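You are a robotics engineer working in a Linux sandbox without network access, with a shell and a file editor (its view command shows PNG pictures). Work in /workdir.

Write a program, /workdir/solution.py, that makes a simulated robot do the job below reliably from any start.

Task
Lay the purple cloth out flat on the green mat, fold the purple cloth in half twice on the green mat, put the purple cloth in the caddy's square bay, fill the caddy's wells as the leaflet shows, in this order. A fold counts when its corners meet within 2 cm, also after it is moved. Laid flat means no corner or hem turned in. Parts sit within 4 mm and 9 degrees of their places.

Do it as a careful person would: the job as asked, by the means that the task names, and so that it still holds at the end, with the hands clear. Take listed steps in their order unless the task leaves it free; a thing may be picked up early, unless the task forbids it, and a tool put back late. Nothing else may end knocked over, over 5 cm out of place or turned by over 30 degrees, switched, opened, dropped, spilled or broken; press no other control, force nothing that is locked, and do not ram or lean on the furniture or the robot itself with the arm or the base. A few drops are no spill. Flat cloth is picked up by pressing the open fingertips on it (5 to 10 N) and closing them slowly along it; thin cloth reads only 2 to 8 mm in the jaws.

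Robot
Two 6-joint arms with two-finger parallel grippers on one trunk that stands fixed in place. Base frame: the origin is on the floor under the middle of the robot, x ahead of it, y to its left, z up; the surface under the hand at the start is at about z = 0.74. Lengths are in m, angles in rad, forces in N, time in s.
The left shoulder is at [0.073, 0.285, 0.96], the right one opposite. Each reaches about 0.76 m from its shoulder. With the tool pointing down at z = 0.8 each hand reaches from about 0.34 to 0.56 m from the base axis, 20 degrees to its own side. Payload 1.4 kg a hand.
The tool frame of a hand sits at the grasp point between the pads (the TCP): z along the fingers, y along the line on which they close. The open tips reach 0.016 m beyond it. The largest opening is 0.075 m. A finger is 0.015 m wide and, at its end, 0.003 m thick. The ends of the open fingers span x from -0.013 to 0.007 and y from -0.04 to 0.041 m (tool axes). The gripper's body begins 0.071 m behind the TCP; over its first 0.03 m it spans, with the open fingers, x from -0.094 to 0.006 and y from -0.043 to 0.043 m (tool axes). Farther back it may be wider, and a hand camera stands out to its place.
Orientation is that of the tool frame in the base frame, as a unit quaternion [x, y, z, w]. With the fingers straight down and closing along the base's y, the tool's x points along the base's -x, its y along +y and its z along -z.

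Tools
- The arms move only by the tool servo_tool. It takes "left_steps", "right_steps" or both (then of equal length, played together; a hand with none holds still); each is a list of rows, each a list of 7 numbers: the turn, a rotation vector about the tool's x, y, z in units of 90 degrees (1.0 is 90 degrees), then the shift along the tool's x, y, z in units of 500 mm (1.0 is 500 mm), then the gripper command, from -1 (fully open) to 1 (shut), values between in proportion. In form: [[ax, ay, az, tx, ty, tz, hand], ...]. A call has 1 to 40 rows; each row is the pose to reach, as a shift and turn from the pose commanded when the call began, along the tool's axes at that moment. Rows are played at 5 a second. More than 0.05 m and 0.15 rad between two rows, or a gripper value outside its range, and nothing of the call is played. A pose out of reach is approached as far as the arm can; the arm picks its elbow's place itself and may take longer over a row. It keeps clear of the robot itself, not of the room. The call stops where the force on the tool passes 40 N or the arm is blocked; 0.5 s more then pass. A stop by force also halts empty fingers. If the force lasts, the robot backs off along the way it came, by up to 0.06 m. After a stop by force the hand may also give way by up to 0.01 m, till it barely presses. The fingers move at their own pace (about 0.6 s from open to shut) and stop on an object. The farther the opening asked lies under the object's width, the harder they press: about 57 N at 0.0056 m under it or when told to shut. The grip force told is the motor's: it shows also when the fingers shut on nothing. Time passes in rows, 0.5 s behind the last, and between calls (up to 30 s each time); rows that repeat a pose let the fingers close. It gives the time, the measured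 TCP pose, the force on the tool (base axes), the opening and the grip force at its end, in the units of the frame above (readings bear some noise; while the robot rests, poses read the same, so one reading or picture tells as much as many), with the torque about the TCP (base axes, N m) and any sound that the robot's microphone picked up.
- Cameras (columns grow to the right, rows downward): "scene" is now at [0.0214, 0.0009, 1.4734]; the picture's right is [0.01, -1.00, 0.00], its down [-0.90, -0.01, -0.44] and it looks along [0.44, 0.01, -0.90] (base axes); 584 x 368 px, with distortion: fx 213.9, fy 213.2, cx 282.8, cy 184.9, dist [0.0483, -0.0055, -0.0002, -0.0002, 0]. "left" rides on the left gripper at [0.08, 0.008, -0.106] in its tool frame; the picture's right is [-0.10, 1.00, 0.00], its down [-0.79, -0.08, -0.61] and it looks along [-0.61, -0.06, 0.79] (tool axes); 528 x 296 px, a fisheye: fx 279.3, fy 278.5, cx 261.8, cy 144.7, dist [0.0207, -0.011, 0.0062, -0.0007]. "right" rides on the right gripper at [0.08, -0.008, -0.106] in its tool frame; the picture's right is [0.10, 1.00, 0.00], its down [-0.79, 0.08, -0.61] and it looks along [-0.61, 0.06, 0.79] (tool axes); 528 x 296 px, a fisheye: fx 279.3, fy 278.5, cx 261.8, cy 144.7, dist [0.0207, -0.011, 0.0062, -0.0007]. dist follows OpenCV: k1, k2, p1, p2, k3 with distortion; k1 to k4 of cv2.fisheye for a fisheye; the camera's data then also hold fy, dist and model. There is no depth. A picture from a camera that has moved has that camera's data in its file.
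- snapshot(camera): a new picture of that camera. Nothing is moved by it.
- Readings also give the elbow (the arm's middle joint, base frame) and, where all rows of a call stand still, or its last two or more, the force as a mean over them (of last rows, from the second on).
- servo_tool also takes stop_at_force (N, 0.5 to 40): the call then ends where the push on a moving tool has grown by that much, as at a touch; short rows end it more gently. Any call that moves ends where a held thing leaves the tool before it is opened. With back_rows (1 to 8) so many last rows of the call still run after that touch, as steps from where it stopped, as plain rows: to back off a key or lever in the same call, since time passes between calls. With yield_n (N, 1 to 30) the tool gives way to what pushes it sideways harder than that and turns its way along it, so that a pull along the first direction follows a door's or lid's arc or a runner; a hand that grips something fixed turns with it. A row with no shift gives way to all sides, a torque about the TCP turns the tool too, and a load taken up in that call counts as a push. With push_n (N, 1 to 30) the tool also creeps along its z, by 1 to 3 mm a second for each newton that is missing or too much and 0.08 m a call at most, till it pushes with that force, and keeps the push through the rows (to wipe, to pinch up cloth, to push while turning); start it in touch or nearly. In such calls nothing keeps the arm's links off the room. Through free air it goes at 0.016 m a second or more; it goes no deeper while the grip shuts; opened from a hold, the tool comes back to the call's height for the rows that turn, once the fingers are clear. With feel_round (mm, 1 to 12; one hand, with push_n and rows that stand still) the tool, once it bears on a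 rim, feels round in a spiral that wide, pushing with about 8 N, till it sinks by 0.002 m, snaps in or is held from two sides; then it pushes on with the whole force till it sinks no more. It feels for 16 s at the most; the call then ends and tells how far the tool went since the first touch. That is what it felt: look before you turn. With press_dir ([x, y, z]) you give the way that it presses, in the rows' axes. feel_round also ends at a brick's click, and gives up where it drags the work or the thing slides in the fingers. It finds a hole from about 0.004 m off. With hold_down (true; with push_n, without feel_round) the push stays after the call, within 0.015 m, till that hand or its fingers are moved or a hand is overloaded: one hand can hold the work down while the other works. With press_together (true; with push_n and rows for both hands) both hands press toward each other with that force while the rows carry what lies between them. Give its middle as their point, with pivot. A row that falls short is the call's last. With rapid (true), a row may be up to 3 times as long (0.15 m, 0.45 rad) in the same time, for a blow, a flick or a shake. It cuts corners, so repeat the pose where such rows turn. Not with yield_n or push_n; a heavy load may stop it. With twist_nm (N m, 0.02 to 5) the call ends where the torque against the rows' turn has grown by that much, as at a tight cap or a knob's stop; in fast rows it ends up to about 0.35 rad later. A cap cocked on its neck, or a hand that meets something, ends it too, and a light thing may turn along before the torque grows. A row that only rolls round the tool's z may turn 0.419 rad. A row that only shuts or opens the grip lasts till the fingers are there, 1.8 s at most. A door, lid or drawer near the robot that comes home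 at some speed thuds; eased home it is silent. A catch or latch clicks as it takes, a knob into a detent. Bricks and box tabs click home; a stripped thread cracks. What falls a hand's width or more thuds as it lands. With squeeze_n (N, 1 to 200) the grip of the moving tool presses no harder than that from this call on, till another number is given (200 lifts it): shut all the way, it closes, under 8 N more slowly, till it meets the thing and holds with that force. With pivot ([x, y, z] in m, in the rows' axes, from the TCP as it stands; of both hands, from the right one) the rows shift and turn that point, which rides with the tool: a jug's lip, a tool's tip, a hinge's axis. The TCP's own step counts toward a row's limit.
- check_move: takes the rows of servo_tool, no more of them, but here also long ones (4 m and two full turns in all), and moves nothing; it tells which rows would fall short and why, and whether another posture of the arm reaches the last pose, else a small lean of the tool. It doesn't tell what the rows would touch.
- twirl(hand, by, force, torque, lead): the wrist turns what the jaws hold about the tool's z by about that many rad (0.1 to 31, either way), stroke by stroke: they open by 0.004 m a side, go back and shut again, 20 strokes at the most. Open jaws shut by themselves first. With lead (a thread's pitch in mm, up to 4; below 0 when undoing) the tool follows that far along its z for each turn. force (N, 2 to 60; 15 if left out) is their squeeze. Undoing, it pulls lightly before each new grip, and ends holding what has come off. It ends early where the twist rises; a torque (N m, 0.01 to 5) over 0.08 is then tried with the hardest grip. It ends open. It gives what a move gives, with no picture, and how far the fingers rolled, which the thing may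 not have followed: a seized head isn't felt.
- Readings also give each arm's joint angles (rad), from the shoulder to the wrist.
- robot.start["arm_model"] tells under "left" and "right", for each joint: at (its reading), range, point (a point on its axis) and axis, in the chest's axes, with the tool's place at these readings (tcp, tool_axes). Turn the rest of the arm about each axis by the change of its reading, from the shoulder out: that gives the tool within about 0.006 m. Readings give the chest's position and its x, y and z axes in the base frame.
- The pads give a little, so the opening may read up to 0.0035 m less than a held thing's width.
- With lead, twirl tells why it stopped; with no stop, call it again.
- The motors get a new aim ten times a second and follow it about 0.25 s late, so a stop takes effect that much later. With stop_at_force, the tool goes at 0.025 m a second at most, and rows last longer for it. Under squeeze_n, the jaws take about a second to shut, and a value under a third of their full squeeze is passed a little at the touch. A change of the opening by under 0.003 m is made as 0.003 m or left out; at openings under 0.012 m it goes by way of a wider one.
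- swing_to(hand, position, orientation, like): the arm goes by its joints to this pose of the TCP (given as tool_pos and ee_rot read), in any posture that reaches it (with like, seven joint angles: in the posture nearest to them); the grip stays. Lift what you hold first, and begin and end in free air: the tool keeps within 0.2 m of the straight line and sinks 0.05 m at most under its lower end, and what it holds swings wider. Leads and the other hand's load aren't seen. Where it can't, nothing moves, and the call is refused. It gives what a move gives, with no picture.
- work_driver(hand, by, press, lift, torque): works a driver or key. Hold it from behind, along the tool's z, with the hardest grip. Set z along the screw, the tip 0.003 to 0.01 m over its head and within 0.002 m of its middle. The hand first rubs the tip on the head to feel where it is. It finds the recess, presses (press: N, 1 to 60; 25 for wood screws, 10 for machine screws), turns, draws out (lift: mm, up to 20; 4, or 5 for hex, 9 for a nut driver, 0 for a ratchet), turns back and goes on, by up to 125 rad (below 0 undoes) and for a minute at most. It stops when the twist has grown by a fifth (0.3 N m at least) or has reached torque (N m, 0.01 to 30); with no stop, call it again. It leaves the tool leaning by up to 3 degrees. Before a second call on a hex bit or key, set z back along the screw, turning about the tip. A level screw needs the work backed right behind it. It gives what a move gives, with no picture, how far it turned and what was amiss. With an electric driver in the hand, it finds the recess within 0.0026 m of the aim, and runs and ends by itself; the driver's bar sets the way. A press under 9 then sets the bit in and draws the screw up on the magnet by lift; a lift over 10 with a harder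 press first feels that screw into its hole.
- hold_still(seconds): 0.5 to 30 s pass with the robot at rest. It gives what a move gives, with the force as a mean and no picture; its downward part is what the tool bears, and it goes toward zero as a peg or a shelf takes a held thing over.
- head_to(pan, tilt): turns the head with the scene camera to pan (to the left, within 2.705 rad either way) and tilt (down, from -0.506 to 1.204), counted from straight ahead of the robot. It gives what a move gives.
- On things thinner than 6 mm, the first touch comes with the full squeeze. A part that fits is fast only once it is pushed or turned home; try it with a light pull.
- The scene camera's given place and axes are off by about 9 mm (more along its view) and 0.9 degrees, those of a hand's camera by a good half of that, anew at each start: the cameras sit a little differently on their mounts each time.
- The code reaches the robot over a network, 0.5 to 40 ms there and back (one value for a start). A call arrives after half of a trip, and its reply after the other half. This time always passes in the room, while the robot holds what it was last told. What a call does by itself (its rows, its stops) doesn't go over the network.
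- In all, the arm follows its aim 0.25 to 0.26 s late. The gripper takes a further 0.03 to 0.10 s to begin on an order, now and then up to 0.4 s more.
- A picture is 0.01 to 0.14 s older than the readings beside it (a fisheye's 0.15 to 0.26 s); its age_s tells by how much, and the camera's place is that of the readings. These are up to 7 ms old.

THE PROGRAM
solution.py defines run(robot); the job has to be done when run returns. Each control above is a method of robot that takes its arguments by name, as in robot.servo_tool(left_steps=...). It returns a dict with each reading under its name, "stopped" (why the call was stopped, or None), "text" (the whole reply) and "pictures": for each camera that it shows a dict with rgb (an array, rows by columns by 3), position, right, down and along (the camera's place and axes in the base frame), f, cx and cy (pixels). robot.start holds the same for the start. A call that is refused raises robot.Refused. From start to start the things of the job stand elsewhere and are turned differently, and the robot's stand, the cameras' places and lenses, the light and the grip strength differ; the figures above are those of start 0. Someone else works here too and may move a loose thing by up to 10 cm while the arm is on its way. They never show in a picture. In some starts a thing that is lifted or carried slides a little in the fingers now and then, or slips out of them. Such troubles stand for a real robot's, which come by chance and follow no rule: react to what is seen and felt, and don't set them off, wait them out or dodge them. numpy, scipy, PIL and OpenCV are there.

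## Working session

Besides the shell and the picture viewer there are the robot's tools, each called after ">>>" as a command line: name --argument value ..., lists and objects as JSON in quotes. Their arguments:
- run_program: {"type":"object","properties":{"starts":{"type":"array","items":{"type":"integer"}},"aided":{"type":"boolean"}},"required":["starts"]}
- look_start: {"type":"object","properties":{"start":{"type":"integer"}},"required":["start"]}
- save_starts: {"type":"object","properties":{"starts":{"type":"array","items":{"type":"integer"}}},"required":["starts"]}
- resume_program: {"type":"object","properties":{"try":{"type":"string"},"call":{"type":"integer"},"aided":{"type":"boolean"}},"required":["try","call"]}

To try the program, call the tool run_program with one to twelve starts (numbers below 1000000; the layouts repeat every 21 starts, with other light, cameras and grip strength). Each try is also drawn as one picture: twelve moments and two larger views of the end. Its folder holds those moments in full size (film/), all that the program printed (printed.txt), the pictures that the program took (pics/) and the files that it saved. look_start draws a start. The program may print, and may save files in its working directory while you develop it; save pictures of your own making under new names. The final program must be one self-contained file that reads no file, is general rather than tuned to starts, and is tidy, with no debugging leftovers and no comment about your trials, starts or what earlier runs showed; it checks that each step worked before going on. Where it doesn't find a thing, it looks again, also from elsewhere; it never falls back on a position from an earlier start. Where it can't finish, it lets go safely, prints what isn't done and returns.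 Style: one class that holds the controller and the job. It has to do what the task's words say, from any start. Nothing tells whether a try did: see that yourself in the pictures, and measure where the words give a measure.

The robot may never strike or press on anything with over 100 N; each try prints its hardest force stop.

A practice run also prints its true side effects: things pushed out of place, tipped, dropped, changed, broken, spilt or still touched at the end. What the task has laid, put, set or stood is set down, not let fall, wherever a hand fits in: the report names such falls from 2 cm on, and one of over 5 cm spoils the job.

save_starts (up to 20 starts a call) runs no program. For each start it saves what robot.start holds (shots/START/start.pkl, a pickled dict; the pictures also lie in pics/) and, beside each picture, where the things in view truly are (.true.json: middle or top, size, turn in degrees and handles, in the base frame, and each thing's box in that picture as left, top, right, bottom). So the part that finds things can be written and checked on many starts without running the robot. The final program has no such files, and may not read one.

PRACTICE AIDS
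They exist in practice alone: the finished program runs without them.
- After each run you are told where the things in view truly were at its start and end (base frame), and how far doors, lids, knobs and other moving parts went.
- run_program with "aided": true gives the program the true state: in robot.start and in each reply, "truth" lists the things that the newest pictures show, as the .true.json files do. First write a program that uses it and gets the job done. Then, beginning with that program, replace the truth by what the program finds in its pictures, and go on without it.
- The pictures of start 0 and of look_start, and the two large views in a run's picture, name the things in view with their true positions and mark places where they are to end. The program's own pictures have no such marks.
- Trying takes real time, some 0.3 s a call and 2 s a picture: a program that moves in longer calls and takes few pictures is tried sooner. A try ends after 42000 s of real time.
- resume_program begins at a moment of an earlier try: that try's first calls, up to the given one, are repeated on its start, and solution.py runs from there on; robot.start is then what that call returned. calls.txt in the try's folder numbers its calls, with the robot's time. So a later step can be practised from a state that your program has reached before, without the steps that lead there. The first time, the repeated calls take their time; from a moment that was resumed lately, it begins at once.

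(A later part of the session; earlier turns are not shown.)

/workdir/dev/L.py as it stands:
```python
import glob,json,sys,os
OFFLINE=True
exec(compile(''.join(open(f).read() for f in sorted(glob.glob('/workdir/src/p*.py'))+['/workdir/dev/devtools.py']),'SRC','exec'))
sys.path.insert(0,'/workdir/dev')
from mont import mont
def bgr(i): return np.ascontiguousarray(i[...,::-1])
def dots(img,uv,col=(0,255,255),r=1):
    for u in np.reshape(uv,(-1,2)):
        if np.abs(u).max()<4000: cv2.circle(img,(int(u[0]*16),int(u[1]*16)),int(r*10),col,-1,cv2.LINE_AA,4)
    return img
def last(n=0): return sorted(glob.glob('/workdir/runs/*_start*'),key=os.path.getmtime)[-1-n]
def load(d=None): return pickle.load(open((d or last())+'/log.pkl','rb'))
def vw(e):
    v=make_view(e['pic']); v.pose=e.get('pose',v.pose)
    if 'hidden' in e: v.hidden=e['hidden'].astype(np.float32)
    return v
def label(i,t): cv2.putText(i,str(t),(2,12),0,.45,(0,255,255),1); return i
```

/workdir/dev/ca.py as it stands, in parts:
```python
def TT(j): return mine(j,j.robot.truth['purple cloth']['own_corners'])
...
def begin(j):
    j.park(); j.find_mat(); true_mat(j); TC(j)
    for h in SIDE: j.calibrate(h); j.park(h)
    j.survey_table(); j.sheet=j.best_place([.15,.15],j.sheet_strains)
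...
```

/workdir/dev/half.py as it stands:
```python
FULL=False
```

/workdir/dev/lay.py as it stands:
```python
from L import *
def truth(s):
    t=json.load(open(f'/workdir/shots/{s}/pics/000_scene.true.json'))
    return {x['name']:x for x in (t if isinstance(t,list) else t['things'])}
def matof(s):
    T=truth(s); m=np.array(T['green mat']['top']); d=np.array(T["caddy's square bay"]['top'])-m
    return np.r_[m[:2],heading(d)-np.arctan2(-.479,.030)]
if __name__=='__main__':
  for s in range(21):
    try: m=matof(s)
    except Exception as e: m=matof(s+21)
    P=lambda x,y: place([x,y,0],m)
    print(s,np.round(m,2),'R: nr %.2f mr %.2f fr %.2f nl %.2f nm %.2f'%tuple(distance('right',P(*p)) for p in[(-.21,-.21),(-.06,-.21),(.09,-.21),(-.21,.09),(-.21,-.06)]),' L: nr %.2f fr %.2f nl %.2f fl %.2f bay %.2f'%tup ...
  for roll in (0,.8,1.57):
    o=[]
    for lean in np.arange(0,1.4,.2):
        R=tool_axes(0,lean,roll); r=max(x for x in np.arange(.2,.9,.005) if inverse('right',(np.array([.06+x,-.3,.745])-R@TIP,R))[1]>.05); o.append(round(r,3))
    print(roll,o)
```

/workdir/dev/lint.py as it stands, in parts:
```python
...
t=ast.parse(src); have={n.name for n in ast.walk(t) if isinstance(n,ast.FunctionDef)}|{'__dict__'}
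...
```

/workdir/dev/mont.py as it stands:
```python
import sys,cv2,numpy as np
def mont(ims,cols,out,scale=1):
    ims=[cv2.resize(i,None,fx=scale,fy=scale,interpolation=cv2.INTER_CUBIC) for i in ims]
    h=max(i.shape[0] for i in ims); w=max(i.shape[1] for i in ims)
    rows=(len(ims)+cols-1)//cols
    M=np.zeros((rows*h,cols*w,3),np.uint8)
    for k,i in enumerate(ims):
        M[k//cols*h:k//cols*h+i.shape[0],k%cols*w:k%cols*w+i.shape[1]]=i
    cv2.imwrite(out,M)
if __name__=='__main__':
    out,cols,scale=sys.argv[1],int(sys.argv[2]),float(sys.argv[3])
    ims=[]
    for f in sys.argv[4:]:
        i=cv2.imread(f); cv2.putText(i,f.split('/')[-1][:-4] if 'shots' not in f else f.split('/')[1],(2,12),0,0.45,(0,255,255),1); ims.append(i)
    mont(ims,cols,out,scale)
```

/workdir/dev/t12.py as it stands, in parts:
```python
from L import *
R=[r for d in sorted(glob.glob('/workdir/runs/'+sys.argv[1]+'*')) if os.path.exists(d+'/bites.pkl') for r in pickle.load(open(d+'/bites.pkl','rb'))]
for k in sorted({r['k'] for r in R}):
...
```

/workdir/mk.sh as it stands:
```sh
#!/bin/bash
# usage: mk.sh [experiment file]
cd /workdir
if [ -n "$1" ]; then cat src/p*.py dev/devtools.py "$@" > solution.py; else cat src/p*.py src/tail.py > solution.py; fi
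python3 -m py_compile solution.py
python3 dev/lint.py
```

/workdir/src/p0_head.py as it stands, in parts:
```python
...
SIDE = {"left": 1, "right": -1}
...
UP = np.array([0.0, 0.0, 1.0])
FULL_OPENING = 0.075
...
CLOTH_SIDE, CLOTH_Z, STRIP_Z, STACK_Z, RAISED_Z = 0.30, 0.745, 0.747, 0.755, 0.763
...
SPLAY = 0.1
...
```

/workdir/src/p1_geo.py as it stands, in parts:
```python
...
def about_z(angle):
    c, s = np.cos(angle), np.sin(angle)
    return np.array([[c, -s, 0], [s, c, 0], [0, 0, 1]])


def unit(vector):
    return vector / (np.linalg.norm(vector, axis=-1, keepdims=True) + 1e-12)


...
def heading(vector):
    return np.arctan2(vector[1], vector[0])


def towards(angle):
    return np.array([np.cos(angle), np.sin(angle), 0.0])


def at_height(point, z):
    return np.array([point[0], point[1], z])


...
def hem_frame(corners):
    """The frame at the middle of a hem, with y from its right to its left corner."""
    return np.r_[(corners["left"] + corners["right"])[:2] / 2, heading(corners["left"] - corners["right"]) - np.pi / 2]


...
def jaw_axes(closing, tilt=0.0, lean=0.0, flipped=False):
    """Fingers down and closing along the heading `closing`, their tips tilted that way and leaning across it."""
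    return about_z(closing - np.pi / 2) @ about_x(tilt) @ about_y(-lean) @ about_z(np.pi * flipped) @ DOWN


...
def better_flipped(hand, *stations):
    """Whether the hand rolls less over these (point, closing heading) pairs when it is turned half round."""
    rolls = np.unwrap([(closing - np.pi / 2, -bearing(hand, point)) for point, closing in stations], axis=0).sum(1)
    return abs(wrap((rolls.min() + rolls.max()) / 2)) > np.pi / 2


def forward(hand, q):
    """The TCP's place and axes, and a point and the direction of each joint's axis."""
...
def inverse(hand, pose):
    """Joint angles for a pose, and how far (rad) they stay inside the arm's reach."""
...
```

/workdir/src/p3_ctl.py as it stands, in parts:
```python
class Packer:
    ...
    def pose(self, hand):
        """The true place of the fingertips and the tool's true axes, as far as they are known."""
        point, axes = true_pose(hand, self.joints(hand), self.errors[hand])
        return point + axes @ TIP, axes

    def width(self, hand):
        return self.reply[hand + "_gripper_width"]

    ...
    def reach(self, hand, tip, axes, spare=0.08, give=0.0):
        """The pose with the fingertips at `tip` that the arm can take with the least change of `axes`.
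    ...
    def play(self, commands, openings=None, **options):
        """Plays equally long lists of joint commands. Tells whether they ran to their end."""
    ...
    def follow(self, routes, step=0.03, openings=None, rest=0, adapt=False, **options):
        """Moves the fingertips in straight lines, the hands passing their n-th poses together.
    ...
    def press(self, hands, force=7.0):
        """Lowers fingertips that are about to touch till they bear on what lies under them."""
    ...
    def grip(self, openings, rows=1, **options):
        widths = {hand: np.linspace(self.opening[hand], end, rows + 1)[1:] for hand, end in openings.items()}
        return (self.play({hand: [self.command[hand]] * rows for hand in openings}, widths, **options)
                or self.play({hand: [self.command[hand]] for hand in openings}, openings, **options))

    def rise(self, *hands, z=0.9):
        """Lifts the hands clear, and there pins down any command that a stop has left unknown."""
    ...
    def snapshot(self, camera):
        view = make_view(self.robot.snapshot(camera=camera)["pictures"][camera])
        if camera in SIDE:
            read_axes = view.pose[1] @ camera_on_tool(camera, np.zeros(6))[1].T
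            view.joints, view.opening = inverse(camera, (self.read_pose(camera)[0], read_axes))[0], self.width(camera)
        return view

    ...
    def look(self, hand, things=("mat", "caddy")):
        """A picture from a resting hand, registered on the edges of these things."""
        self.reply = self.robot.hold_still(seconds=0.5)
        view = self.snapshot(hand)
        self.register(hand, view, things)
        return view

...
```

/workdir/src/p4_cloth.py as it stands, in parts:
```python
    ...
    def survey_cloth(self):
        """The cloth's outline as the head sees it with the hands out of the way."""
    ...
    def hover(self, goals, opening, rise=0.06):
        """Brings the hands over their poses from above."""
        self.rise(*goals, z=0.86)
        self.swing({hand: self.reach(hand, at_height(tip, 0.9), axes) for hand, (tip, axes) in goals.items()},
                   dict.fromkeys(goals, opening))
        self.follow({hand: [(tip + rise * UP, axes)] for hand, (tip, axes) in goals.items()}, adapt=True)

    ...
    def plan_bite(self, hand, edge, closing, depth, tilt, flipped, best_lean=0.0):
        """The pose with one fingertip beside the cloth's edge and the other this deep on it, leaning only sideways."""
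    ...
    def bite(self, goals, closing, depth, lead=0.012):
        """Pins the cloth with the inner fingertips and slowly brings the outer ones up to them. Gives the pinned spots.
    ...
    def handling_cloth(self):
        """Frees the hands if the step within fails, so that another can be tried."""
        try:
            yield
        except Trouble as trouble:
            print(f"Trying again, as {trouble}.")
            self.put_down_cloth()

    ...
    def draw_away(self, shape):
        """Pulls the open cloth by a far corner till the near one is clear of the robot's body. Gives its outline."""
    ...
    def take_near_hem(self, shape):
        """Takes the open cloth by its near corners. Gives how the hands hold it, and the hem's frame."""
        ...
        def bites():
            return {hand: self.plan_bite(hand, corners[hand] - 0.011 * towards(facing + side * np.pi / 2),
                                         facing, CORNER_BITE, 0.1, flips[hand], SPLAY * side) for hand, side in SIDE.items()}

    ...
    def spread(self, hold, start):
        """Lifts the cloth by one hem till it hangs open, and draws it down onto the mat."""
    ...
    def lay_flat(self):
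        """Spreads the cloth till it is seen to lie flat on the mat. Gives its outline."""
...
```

```bash
cd /workdir && ls runs/043_start0 runs/043_start0/film runs/043_start0/pics | head -60; cat dev/devtools.py | head -120
```

```text
runs/043_start0:
calls.txt
dbg.txt
film
film.png
log.pkl
pics
printed.txt
solution.py
state_cal.pkl
state_end.pkl
state_fold1.pkl
state_fold2.pkl
state_laid.pkl

runs/043_start0/film:
00_0s.png
01_11s.png
02_37s.png
03_60s.png
04_68s.png
05_96s.png
06_121s.png
07_145s.png
08_183s.png
09_212s.png
10_255s.png
11_265s.png

runs/043_start0/pics:
000_left.json
000_left.png
000_right.json
000_right.png
000_scene.json
000_scene.png
007_scene.json
007_scene.png
010_scene.json
010_scene.png
012_left.json
012_left.png
015_left.json
015_left.png
017_left.json
017_left.png
020_left.json
020_left.png
022_left.json
022_left.png
025_left.json
025_left.png
029_right.json
029_right.png
032_right.json
032_right.png
034_right.json
034_right.png
037_right.json
037_right.png

# ======== development harness ========
import pickle, os, sys, time, traceback
np.set_printoptions(precision=4,suppress=True,linewidth=170)
_dbg=open('dbg.txt','w') if not globals().get('OFFLINE') else sys.stdout
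import builtins
def D(*a): builtins.print(*a,file=_dbg,flush=True)
if not globals().get('OFFLINE'): print=lambda t: D(t.replace('Trying again, as ','')[:-1])
class Spy:
    def __init__(s,robot): s.r=robot; s.start=robot.start; s.Refused=robot.Refused; s.n=0; s.pics=[]; s.lag=[]; s.truth={}; s.take(robot.start); s.job=None
    def take(s,r):
        for t in r.get('truth') or []: s.truth[t['name']]=t
    def __getattr__(s,k):
        def f(**a):
            r=getattr(s.r,k)(**a); s.n+=1; s.take(r)
            if k=='servo_tool': s.lag+=[np.r_[SIDE[h],len(a[h+'_steps']),s.job.command[h],np.delete(r[h+'_joint angles'],2),r[h+'_force'],r[h+'_tool_pos']] for h in SIDE if h+'_steps' in a and h not in s.job.adrift and not r['stopped']]
            if k=='snapshot': s.pics.append(dict(n=s.n,cam=a['camera'],pic=r['pictures'][a['camera']],reply={k:v for k,v in s.job.reply.items() if k!='pictures'},truth=r.get('truth')))
            elif r.get('stopped') or any('out of reach' in x for x in r): D('!%d'%s.n,(r.get('stopped') or '').split(';')[0][15:].replace(' (right hand):','r').replace(' (left hand):','l').replace('the ','')[:22],*[x[0]+':'+r[x].split(': ')[-1].replace('the arm would ','')[:17] for x in r if 'out of reach' in x])
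            if 'blocked' in (r.get('stopped') or ''): D(r['stopped'],r['left_force'],r['right_force'],r['left_tool_pos'],r['left_joint angles'],s.job.command['left'])
            return r
        return f
def state(j): return {k:({PARTS.index(p):f for p,f in v.items()} if k=='poses' else [PARTS.index(p) for p in v] if k=='seated' else v) for k,v in j.__dict__.items() if k not in('robot','reply','held','ruled_out','lost','last_view','lay_flat','bite')}
def mark(j,tag):
    pickle.dump(state(j),open(f'state_{tag}.pkl','wb')); D('MARK',tag,j.robot.n,'t',round(j.reply['t']))
def restore(j,path):
    j.adrift=set(); j.__dict__.update(pickle.load(open(path,'rb')))
    j.poses={PARTS[i]:f for i,f in j.poses.items()}; j.poses.update({PARTS[i]:(f,np.eye(3)) for i,f in j.__dict__.pop('feet',{}).items()}); j.seated=[PARTS[i] for i in j.seated]
    if j.gaze is None: j.gaze=j.pan=heading(place([0,-.2,0],j.mat))
    if 'aim' in j.__dict__: j.command={h:inverse(h,p)[0] for h,p in j.__dict__.pop('aim').items()}
def keep(j,view,tag=''):
    [e for e in j.robot.pics if e['pic']['rgb'] is view.rgb][0].update(pose=view.pose,tag=tag,hidden=view.hidden>0,tool=getattr(view,'tool',None),mat=j.mat,caddy=j.caddy); return view
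def true_mat(j):
    T=j.robot.truth; m=np.array(T['green mat']['top']); d=np.array(T["caddy's square bay"]['top'])-m
    if not hasattr(j,'tm'): j.tm=np.r_[m[:2],heading(d)-np.arctan2(-.479,.030)]
    return j.tm
def mine(j,P): return place(local(P,true_mat(j)),j.mat)
def cloth(j,tag=''):
    keep(j,j.scene(),tag); c=j.robot.truth.get('purple cloth')
    if c: D(tag,'corners',np.round(local(c['own_corners'],true_mat(j))*1e3).astype(int).tolist(),'open',c['lies_open'],'top',c['top_z']); return mine(j,c['own_corners'])
def run(robot):
    spy=Spy(robot); j=Packer(spy); spy.job=j
    try: experiment(j)
    except Exception as e: D('EXC',repr(e),[f'{f.name}:{f.lineno}' for f in traceback.extract_tb(e.__traceback__) if f.name not in('g','run')])
    np.save('lag.npy',spy.lag); pickle.dump(spy.pics,open('log.pkl','wb')); mark(j,'end'); robot.head_to(pan=2.5,tilt=-.4)
    with suppress(Exception): j.rise(*SIDE); j.swing({h:(arm_base(h)+[0,.4*SIDE[h],.25],tool_axes(1.6*SIDE[h],1.3)) for h in SIDE})
    [robot.snapshot(camera=c) for c in('scene','left','right')]
```

View /workdir/runs/043_start0/film.png

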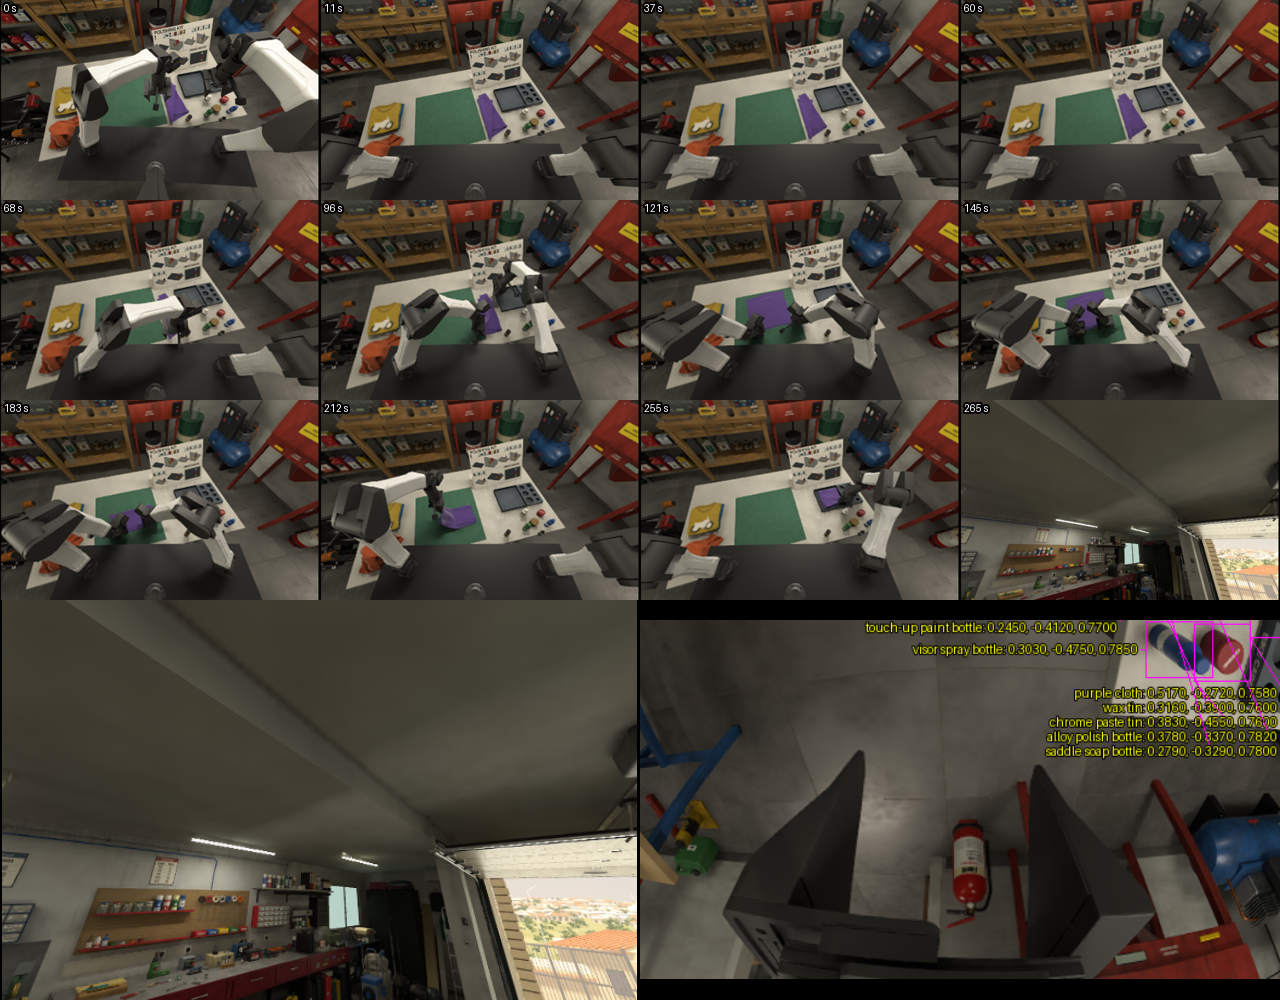

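View /workdir/runs/169_start147/film.png

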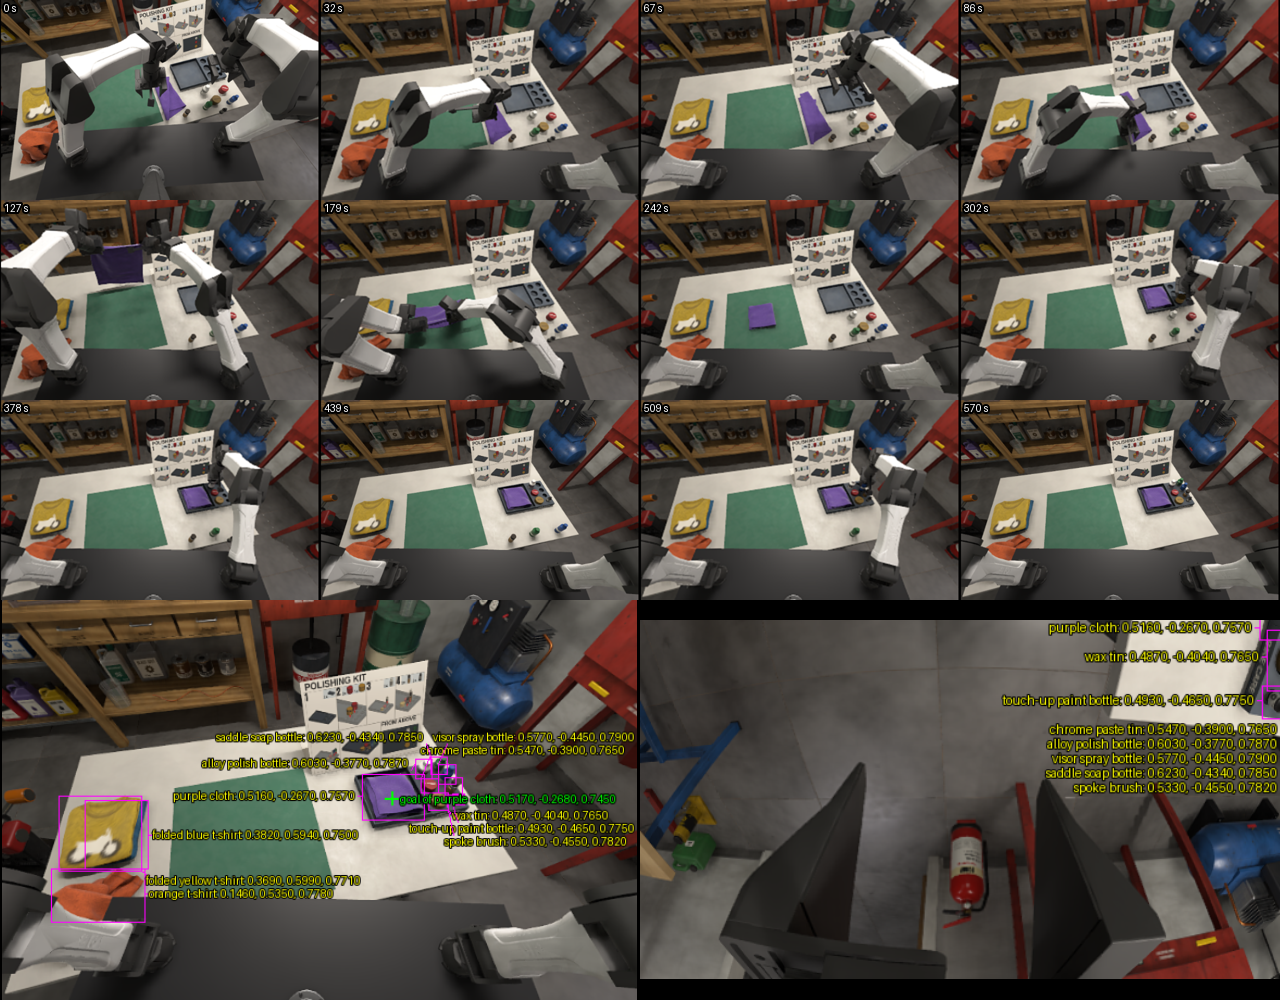

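```bash
cd /workdir && cat dev/e72.py; for d in runs/199_*; do echo -n "${d:5:3}s${d#*start} "; grep -v "MARK\|^cad" $d/dbg.txt | tr '\n' ';' | cut -c1-330; done; cat dev/t89.py dev/t88.py
```

```text
_ch=Packer.carry_hem
def ch2(j,hold,frame,st,*a):
    if traceback.extract_stack()[-2].name!='fold_first' or len(st)!=4: return _ch(j,hold,frame,st,*a)
    o=[]
    for s in [None]+list(st[:3]):
        if s: r=_ch(j,hold,frame,[s] if s is not st[2] else st[2:],*a)
        j.snapshot('scene'); T=np.round(1e3*(local(TT(j),frame)-[0,0,.741])).astype(int); o.append('%d:%d'%(T[2,0],T[3,0])+('' if s else '(y%d:%d z%d:%d)'%(*T[2:,1],*T[2:,2])))
    D('hang',*o); return r
Packer.carry_hem=ch2
199s208 n3.4;s2.5;@76 open 0.99 s281;w4.7;@96 open 0.92 s273 NOTFLAT;w3.1/2.5;hang 18:46(y139:-156 z14:42) 27:90 61:103 61:103;@134 A19/11 B5/12;w6.2;tow168(-28 -162)1deg;@174 A26/22 B4/14 D16/18 M34;w8.7;b 1/0 0/-1 0/-2;t -1/-12 5/-3 -10/-10;r-0.5;@199 A24/11 B9/10 D3/7 M26;C(-66 79) 0.781;
199s210 n3.2;s2.7;@76 open 0.97 s276;w3.4/2.9;hang 24:23(y162:-135 z18:9) 37:37 63:74 63:74;@112 A3/14 B1/11;w7.4;tow82(-10 -69)2deg;@148 A41/12 B1/5 D3/-9 M43;w8.6;b 1/0 0/0 0/-2;t 0/-4 2/-5 10/-6;r-0.3;@176 A42/7 B3/0 D11/-15 M43;C(-75 81) 0.789;
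199s212 n3.3;!55  r:meet the other ar;s2.6;@79 open 1.0 s292;w2.2/2.6;hang 12:33(y137:-161 z16:34) 39:70 58:97 58:96;@119 A1/15 B0/9;w5.6;tow148(-11 -138)-3deg;@157 A52/29 B0/8 D8/13 M60;w7.4;b 0/0 0/0 0/-1;t -19/-3 -1/-8 -10/-9;r-0.3;@187 A32/26 B-1/0 D-2/4 M42;C(-75 63) 0.785;
199s214 n6.1;s2.9;@78 open 0.99 s293;w2.9/2.9;hang 4:26(y152:-147 z16:19) 29:56 61:85 63:85;@116 A-1/18 B3/12;w4.7;tow153(-22 -151)-0deg;@155 A52/35 B5/8 D3/11 M63;w6.8;b 1/0 0/0 -1/-1;t -25/-6 -4/-6 1/-5;r-0.6;@181 A27/29 B2/2 D5/7 M40;C(-75 69) 0.785;
199s215 n8.4;!55  r:meet the other ar;s2.4;@79 open 0.99 s284 NOTFLAT;w2.4/3.4;@107 open 1.0 s282;w2.4/4.1;hang 21:14(y134:-162 z16:38) 30:84 64:94 64:94;@144 A1/15 B0/13;w4.3;tow143(-23 -132)-1deg;@181 A29/27 B0/15 D7/20 M40;w7.9;b 0/1 0/0 1/-5;t -8/-5 2/3 1/-3;r-0.4;@208 A21/22 B1/18 D7/13 M30;C(-70 65) 0.785;
199s219 !14  l:meet the robot's ;n7.6;s2.7;@77 open 0.96 s282;w8.7;@95 open 0.91 s262 NOTFLAT;w7.2/2.7;hang -2:31(y139:-158 z14:31) 25:77 55:100 58:100;@130 A9/13 B9/11;w4.6;tow163(-12 -150)-2deg;@169 A52/13 B11/2 D11/3 M54;w8.4;b 1/2 0/-1 -7/-7;t -4/7 -1/0 2/2;r-0.6;@195 A49/22 B10/1 D6/-1 M54;C(-85 66) 0.79;
199s220 WRONG alloy (-26 10) U;n3.4;s2.8;@76 open 1.0 s297;w2.4/2.6;hang 11:46(y157:-141 z12:15) 23:60 49:59 49:59;@113 A9/18 B5/10;w4.4;tow170(-25 -173)9deg;@152 A24/20 B3/10 D11/12 M31;w6.8;b -4/1 1/1 -11/-5;t -11/-9 2/-4 -9/-5;r-0.5;@182 A9/13 B7/7 D-8/3 M20;C(-57 80) 0.779;
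199s221 n2.4;s2.6;@75 open 1.0 s294;w8.2/7.7;hang 22:43(y159:-140 z9:13) 26:48 58:66 58:66;@109 A2/15 B4/13;w6.2;tow40(-4 -40)1deg;@147 A38/30 B5/14 D8/22 M48;w8.6;b 0/0 0/1 0/-5;t -15/-10 -1/-2 7/-4;r-0.5;@174 A22/20 B3/14 D15/14 M30;C(-81 75) 0.785;
199s223 n3.4;s2.8;@80 open 1.0 s294;w3.4/8.9;hang 22:53(y164:-134 z11:4) 29:53 53:54 53:54;@114 A8/19 B5/17;w6.2;@146 ODD(181 208)0.77 A62/17 B5/13 D-27/-106 M152;no free hem of the cloth is to be seen;no free hem of the cloth is to be seen;no free hem of the cloth is to be seen;no free hem of the cloth is to be seen;no free hem of the 
199s225 n7.0;s2.7;@78 open 1.0 s295;w3.8/2.7;hang 7:29(y141:-159 z13:21) 20:35 51:58 51:61;@117 A4/9 B0/5;w7.0;tow155(-14 -143)6deg;@156 A37/21 B0/7 D9/0 M43;w8.1;b -6/5 1/2 -1/6;t -12/-18 0/-13 -5/-21;r-0.6;@189 A19/7 B1/-4 D3/-15 M27;C(-84 72) 0.779;
199s226 n8.3;s3.0;@77 open 0.99 s285;w7.8/3.0;hang 12:54(y140:-154 z6:29) 24:60 69:100 69:100;@117 A-3/15 B3/8;w8.5;tow41(-1 -32)-1deg;@159 A19/26 B6/-1 D6/0 M32;w8.0;b -1/-2 0/0 -3/-3;t -7/-10 -4/-10 -12/-19;r-0.3;@186 A10/12 B1/-11 D-11/-18 M37;C(-41 90) 0.798;
199s227 n6.5;s2.7;@79 open 0.99 s291;w2.7/3.1;hang 25:53(y144:-154 z13:27) 29:72 52:84 57:86;@118 A12/17 B2/11;w7.1;tow148(-20 -136)-1deg;@156 A38/26 B4/10 D18/10 M46;w7.1;b 0/-1 0/-1 1/0;t -27/1 -2/4 -8/3;r-0.7;@187 A11/27 B2/13 D12/15 M29;C(-87 58) 0.781;
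from lay import *
from mont import *
import sys
ims=[]
for d in sorted(sum([glob.glob('/workdir/runs/'+p) for p in sys.argv[1].split(',')],[])):
    L=[e for e in load(d) if 'tag' in e]; k=[i for i,e in enumerate(L) if e.get('tag','').startswith('fold_first')][0]
    for e in L[k-2:k+2]+[e for e in L if e.get('tag','').startswith('bite_strip')][:2]:
        im=np.clip(e['pic']['rgb'][:230,70:470,::-1]*1.3,0,255).astype(np.uint8).copy(); cv2.putText(im,d.split('start')[1]+' '+e['tag'],(2,10),0,.35,(0,255,255)); ims.append(im)
mont(ims,6,'/workdir/view/a.png',.6)
from lay import *
from mont import *
import sys
ims=[]
for d in sorted(sum([glob.glob('/workdir/runs/'+p) for p in sys.argv[1].split(',')],[])):
    s=int(d.split('start')[1])%21
    try: tm=matof(s)
    except Exception: tm=matof(s+21)
    for e in load(d):
        if e.get('tag','').startswith(tuple(sys.argv[2].split(','))):
            v=vw(e); T=place(local([x for x in e['truth'] if x['name']=='purple cloth'][0]['own_corners'],tm),e['mat']); P=project(v,T); c=P.mean(0); k=2.2; H=72
            A=np.array([[k,0,k*(H-c[0])],[0,k,k*(H-c[1])]]); im=cv2.warpAffine(np.clip(v.rgb[...,::-1]*1.5,0,255).astype(np.uint8),A,(int(2*H*k),)*2,flags=cv2.INTER_CUBIC)
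            for n,p in zip('ABCD',P): q=(A@[*p,1]).astype(int); cv2.circle(im,tuple(q),1,(0,255,255),-1); cv2.putText(im,n,tuple(q+[3,0]),0,.3,(0,255,255))
            cv2.putText(im,d.split('start')[1]+' '+e['tag'],(2,10),0,.35,(0,255,255)); ims.append(im)
mont(ims,int(sys.argv[3]),'/workdir/view/a.png',float(sys.argv[4]))
```

```bash
cd /workdir/dev && cat > t93.py <<'E'
from lay import *
from mont import *
import sys
ims=[]
for d in sum([sorted(glob.glob('/workdir/runs/'+p)) for p in sys.argv[1].split(',')],[]):
    L=[e for e in load(d) if 'tag' in e]; k=[i for i,e in enumerate(L) if e.get('tag','').startswith('fold_first')][0]
    for e in [L[k+1]]+[e for e in L if e.get('tag','').startswith('bite_strip')][1:3]:
        im=np.clip(e['pic']['rgb'][:260,60:480,::-1]*1.5,0,255).astype(np.uint8).copy(); cv2.putText(im,d.split('start')[1]+' '+e['tag'],(2,10),0,.35,(0,255,255)); ims.append(im)
mont(ims,3,'/workdir/view/a.png',1)
E
python3 t93.py 199_start212,199_start215,199_start226,199_start220; python3 - <<'E'
import sys; sys.path.insert(0,'/workdir/dev')
from lay import *
for d in sorted(glob.glob('/workdir/runs/199_*')):
    L=load(d); k=[i for i,e in enumerate(L) if e.get('tag','').startswith('fold_first')][0]
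    e=L[k-4]; T=np.array([x for x in e['truth'] if x['name']=='purple cloth'][0]['own_corners']) if any(x['name']=='purple cloth' for x in e['truth']) else None
    if T is None: continue
    print(d[-3:],'zA,B,C,D',np.round(1e3*(T[:,2]-.741)),'AD',round(1e3*np.linalg.norm(T[0]-T[3])),'BC',round(1e3*np.linalg.norm(T[1]-T[2])),'AB',round(1e3*np.linalg.norm(T[0]-T[1])),'CD',round(1e3*np.linalg.norm(T[2]-T[3])))
E
```

```text
208 zA,B,C,D [303. 312.  14.  42.] AD 262 BC 298 AB 296 CD 298
210 zA,B,C,D [303. 315.  18.   9.] AD 294 BC 298 AB 291 CD 297
212 zA,B,C,D [305. 315.  16.  34.] AD 272 BC 299 AB 286 CD 300
214 zA,B,C,D [304. 312.  16.  19.] AD 285 BC 296 AB 278 CD 300
215 zA,B,C,D [298. 314.  16.  38.] AD 260 BC 299 AB 291 CD 297
219 zA,B,C,D [302. 312.  14.  31.] AD 271 BC 298 AB 293 CD 299
220 zA,B,C,D [305. 311.  12.  15.] AD 291 BC 299 AB 295 CD 300
221 zA,B,C,D [303. 310.   9.  13.] AD 291 BC 301 AB 298 CD 299
223 zA,B,C,D [305. 310.  11.   4.] AD 303 BC 300 AB 295 CD 300
225 zA,B,C,D [311. 313.  13.  21.] AD 290 BC 300 AB 293 CD 300
226 zA,B,C,D [309. 306.   6.  29.] AD 282 BC 300 AB 291 CD 297
227 zA,B,C,D [305. 312.  13.  27.] AD 281 BC 300 AB 283 CD 299
```

View /workdir/view/a.png

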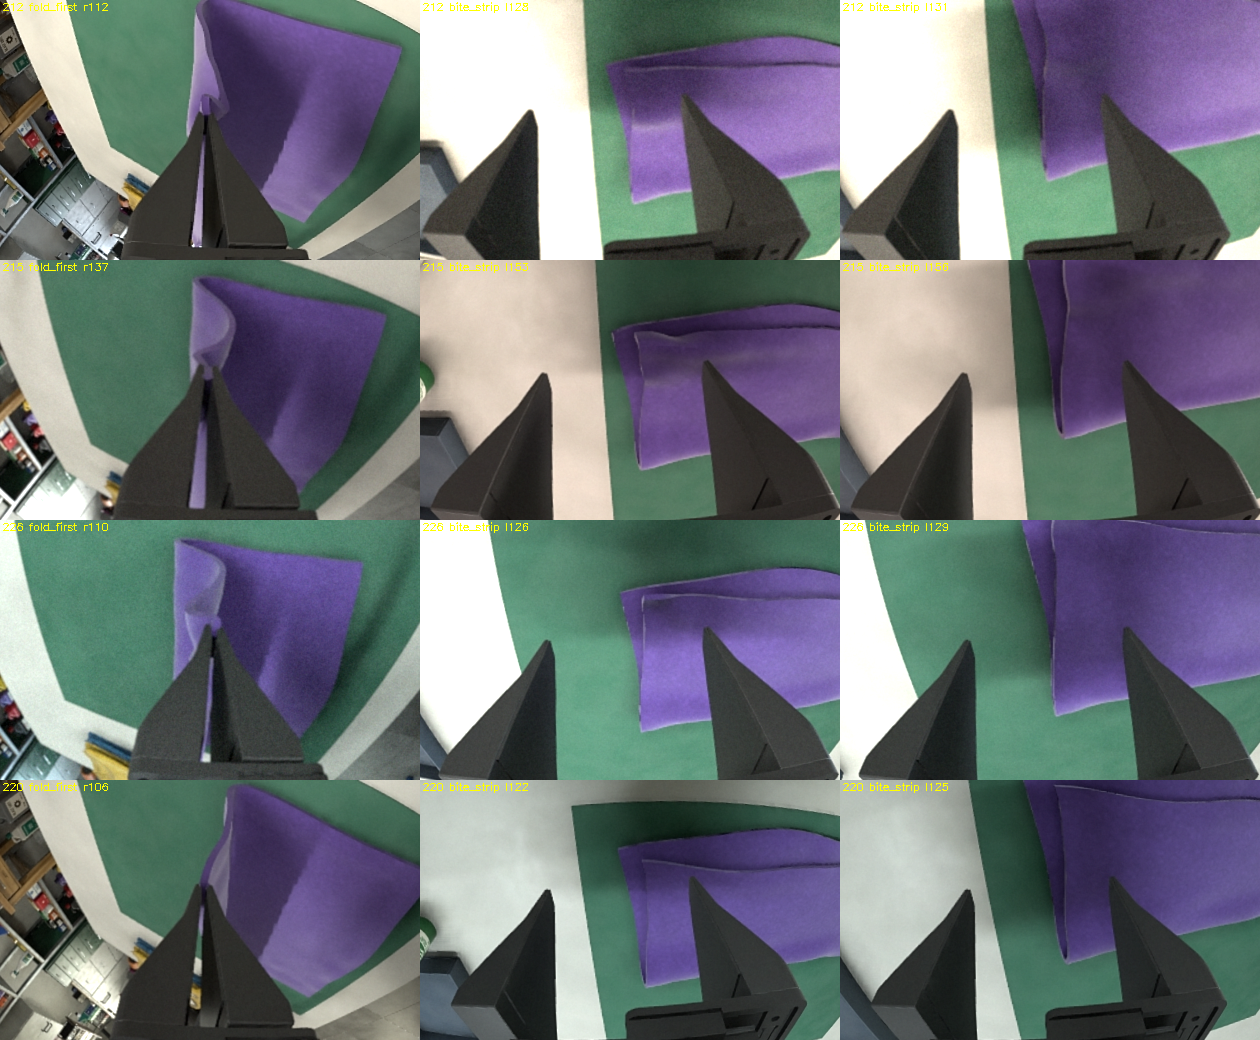

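```bash
cd /workdir && grep -n "def hem_spot" -A8 src/*.py | cut -c1-200; grep -n "def jaw_axes" -A12 src/*.py | cut -c1-200; grep -n "def hem_frame" -A6 src/*.py | cut -c1-200; grep -n "def better_flipped" -A8 src/*.py | cut -c1-200; cat dev/e71.py
```

```text
src/p1_geo.py:60:def hem_spot(hand, offset, facing):
src/p1_geo.py-61-    """The spot that lies at `offset` from a hem's corner, as seen from the hem's middle (x into the cloth)."""
src/p1_geo.py-62-    x, y, _ = offset @ about_z(facing)
src/p1_geo.py-63-    return np.array([x, y + SIDE[hand] * CLOTH_SIDE / 2, 0])
src/p1_geo.py-64-
src/p1_geo.py-65-
src/p1_geo.py-66-def towing_track(start, trailing, end, oversteer):
src/p1_geo.py-67-    """Stations (x, y, heading of the tail) for towing the folded cloth down the y axis so that it arrives straight."""
src/p1_geo.py-68-    head, track = at_height(start, 0), []
src/p1_geo.py:83:def jaw_axes(closing, tilt=0.0, lean=0.0, flipped=False):
src/p1_geo.py-84-    """Fingers down and closing along the heading `closing`, their tips tilted that way and leaning across it."""
src/p1_geo.py-85-    return about_z(closing - np.pi / 2) @ about_x(tilt) @ about_y(-lean) @ about_z(np.pi * flipped) @ DOWN
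src/p1_geo.py-86-
src/p1_geo.py-87-
src/p1_geo.py-88-def holding_pose(foot, height, facing, lean):
src/p1_geo.py-89-    """The fingertips' pose with the pads round an upright part, this high over its foot."""
src/p1_geo.py-90-    axes = tool_axes(facing, lean)
src/p1_geo.py-91-    return foot + height * UP + axes @ [0.003, 0, 0.01], axes
src/p1_geo.py-92-
src/p1_geo.py-93-
src/p1_geo.py-94-def between(start, end, share):
src/p1_geo.py-95-    return (start[0] + share * (end[0] - start[0]),
src/p1_geo.py:55:def hem_frame(corners):
src/p1_geo.py-56-    """The frame at the middle of a hem, with y from its right to its left corner."""
src/p1_geo.py-57-    return np.r_[(corners["left"] + corners["right"])[:2] / 2, heading(corners["left"] - corners["right"]) - np.pi / 2]
src/p1_geo.py-58-
src/p1_geo.py-59-
src/p1_geo.py-60-def hem_spot(hand, offset, facing):
src/p1_geo.py-61-    """The spot that lies at `offset` from a hem's corner, as seen from the hem's middle (x into the cloth)."""
src/p1_geo.py:123:def better_flipped(hand, *stations):
src/p1_geo.py-124-    """Whether the hand rolls less over these (point, closing heading) pairs when it is turned half round."""
src/p1_geo.py-125-    rolls = np.unwrap([(closing - np.pi / 2, -bearing(hand, point)) for point, closing in stations], axis=0).sum(1)
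src/p1_geo.py-126-    return abs(wrap((rolls.min() + rolls.max()) / 2)) > np.pi / 2
src/p1_geo.py-127-
src/p1_geo.py-128-
src/p1_geo.py-129-def forward(hand, q):
src/p1_geo.py-130-    """The TCP's place and axes, and a point and the direction of each joint's axis."""
src/p1_geo.py-131-    side, base = SIDE[hand], arm_base(hand)
def stroke(j,h,f,at,d,V):
    j.snapshot('scene'); T0=TT(j); p=at_height(T0[3]+about_z(f)@[*at,0],V.get('z',.752)+(h=='right')*.004); pose=j.reach(h,p,jaw_axes(f+np.pi/2,0,0,better_flipped(h,(p,f+np.pi/2))),.15)
    j.hover({h:pose},0,.03); j.touch_down({h:pose},V.get('F',4.),.018); F=j.reply[h+'_force'][2]; q=j.pose(h)[0]; v=about_z(f)@[*d,0]
    pt,ax,_=forward(h,j.command[h])
    for k in range(6):
        rest=(q+v-j.pose(h)[0])*[1,1,0]
        if np.linalg.norm(rest)<.003: break
        j.play({h:[inverse(h,(pt+rest*s,ax))[0] for s in(.33,.66,1)]}); pt=pt+rest
    q2=j.pose(h)[0]; F2=j.reply[h+'_force']; j.rise(h,z=.82); j.snapshot('scene')
    D(ii(np.array(at)),'F%.0f/%.0f z%.0f'%(F,F2[2],1e3*q[2]),ii((q2-q)@about_z(f)),*['%s%d/%d'%(n,*np.round(1e3*x[:2])) for n,x in zip('ABCD',(TT(j)-T0)@about_z(f))])
def strokes(j,h,f):
    for V in STROKES:
        for d in V['d']: stroke(j,h,f,V.get('at',(.03,-.03)),d,V)
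    gaps(j); j.park(h)
STROKES=[dict(d=[(.012,0),(0,.012),(-.012,0),(0,-.012)]),dict(at=(.012,-.012),d=[(0,.012),(.012,0),(0,-.012),(-.012,0)])]
hook('stow',after=lambda j,r,s: strokes(j,'right',j.caddy[2]))
```

```bash
cd /workdir && cat > dev/e73.py <<'E'
VAR=[dict(ins=11,d=21),dict(ins=11,d=14),dict(ins=24,d=18),dict(ins=36,d=19),dict(ins=5,d=18),dict(ins=11,d=18,tilt=.3),dict(ins=11,d=18,lead=12),dict(ins=36,d=14)]
def TS(j): j.snapshot('scene'); return TT(j)
def flatten(j):
    for _ in range(2):
        T=TS(j); f=heading(T[1]-T[0])-np.pi/2; todo={}
        for h,i,k in(('right',0,3),('left',1,2)):
            e=.298-np.linalg.norm(T[i]-T[k])
            if e>.03: return False
            if e>.005: todo[h]=(at_height(T[i]+about_z(f)@[.008,-.009*SIDE[h],0],.746),-(e+.003)*towards(f))
        if not todo: return True
        G={h:j.reach(h,p,jaw_axes(f,0,SPLAY*SIDE[h],better_flipped(h,(p,f))),.1) for h,(p,v) in todo.items()}
        j.follow({h:[(p+.03*UP,a)] for h,(p,a) in G.items()},.03,{h:0. for h in G}); j.follow({h:[g] for h,g in G.items()},.015); j.press(G,4.)
        j.play({h:[inverse(h,(forward(h,j.command[h])[0]+s*(v+.012*unit(v)),forward(h,j.command[h])[1]))[0] for s in(.33,.66,1)] for h,(p,v) in todo.items()})
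        j.rise(*G,z=.8)
    return True
def trial(j,V):
    T=TS(j); c={'right':T[0],'left':T[1]}; f=hem_frame(c)[2]; d=V['d']/1e3
    G={h:j.plan_bite(h,at_height(c[h],CLOTH_Z)-V['ins']/1e3*towards(f+s*np.pi/2),f,d,V.get('tilt',.1),better_flipped(h,(c[h],f)),SPLAY*s) for h,s in SIDE.items()}
    j.follow({h:[(p+.06*UP,a)] for h,(p,a) in G.items()},.03,dict.fromkeys(G,FULL_OPENING),adapt=True)
    for h in SIDE: j.look(h)
    pin=j.bite(G,f,d,V.get('lead',5)/1e3); w={h:j.width(h) for h in G}; T1=TS(j); q1={h:j.pose(h)[0] for h in G}
    j.follow({h:[(pin[h]+.05*UP+.012*towards(f),G[h][1])] for h in G},.02,adapt=True); T2=TS(j); q2={h:j.pose(h)[0] for h in G}
    j.follow({h:[(at_height(pin[h],.755),G[h][1])] for h in G},.02,adapt=True); j.grip(dict.fromkeys(G,.025),2); j.rise(*G,z=.8); T3=TS(j)
    R.append(dict(V=V,f=f,T=[T,T1,T2,T3],pin=pin,w=w,q=[q1,q2],ax={h:G[h][1] for h in G})); pickle.dump(R,open('bites.pkl','wb'))
R=[]
def experiment(j):
    begin(j); shape=j.draw_away(j.lay_flat()); k=int(j.mat[0]*1e4); up=False
    for n in range(NT):
        with j.handling_cloth():
            if not up:
                T=TS(j); f=heading(T[1]-T[0])-np.pi/2; j.hover({h:(T[i],jaw_axes(f,.1,SPLAY*SIDE[h],better_flipped(h,(T[i],f)))) for h,i in(('right',0),('left',1))},FULL_OPENING)
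            up=False
            if flatten(j): trial(j,VAR[(k+n)%len(VAR)]); up=True
            else: j.spread(*j.take_near_hem(j.survey_cloth())); j.draw_away(j.survey_cloth())
NT=16
E
cat > dev/t94.py <<'E'
from lay import *
import sys,collections
S=collections.defaultdict(lambda:{'right':[],'left':[]})
for d in sum([sorted(glob.glob('/workdir/runs/'+p)) for p in sys.argv[1].split(',')],[]):
    try: R=pickle.load(open(d+'/bites.pkl','rb'))
    except Exception: continue
    for r in R:
        for h,i,k in(('right',0,3),('left',1,2)):
            T=r['T']; F=about_z(r['f']); L=[1e3*np.linalg.norm((t[i]-t[k])[:2]) for t in T]
            if L[0]<292: continue
            c=1e3*(T[2][i]-r['q'][1][h])@F
            S[str(r['V'])][h].append('X' if r['w'][h]<.0008 else '%d/%d:%d'%(c[0],c[2],L[3]-L[0]))
for v in sorted(S):
    print(v.replace("'",''))
    for h in S[v]: print('  ',h[0],*S[v][h])
E
./mk.sh dev/cl.py dev/pa.py dev/ca.py dev/half.py dev/e73.py
```

```text
(no output)
```

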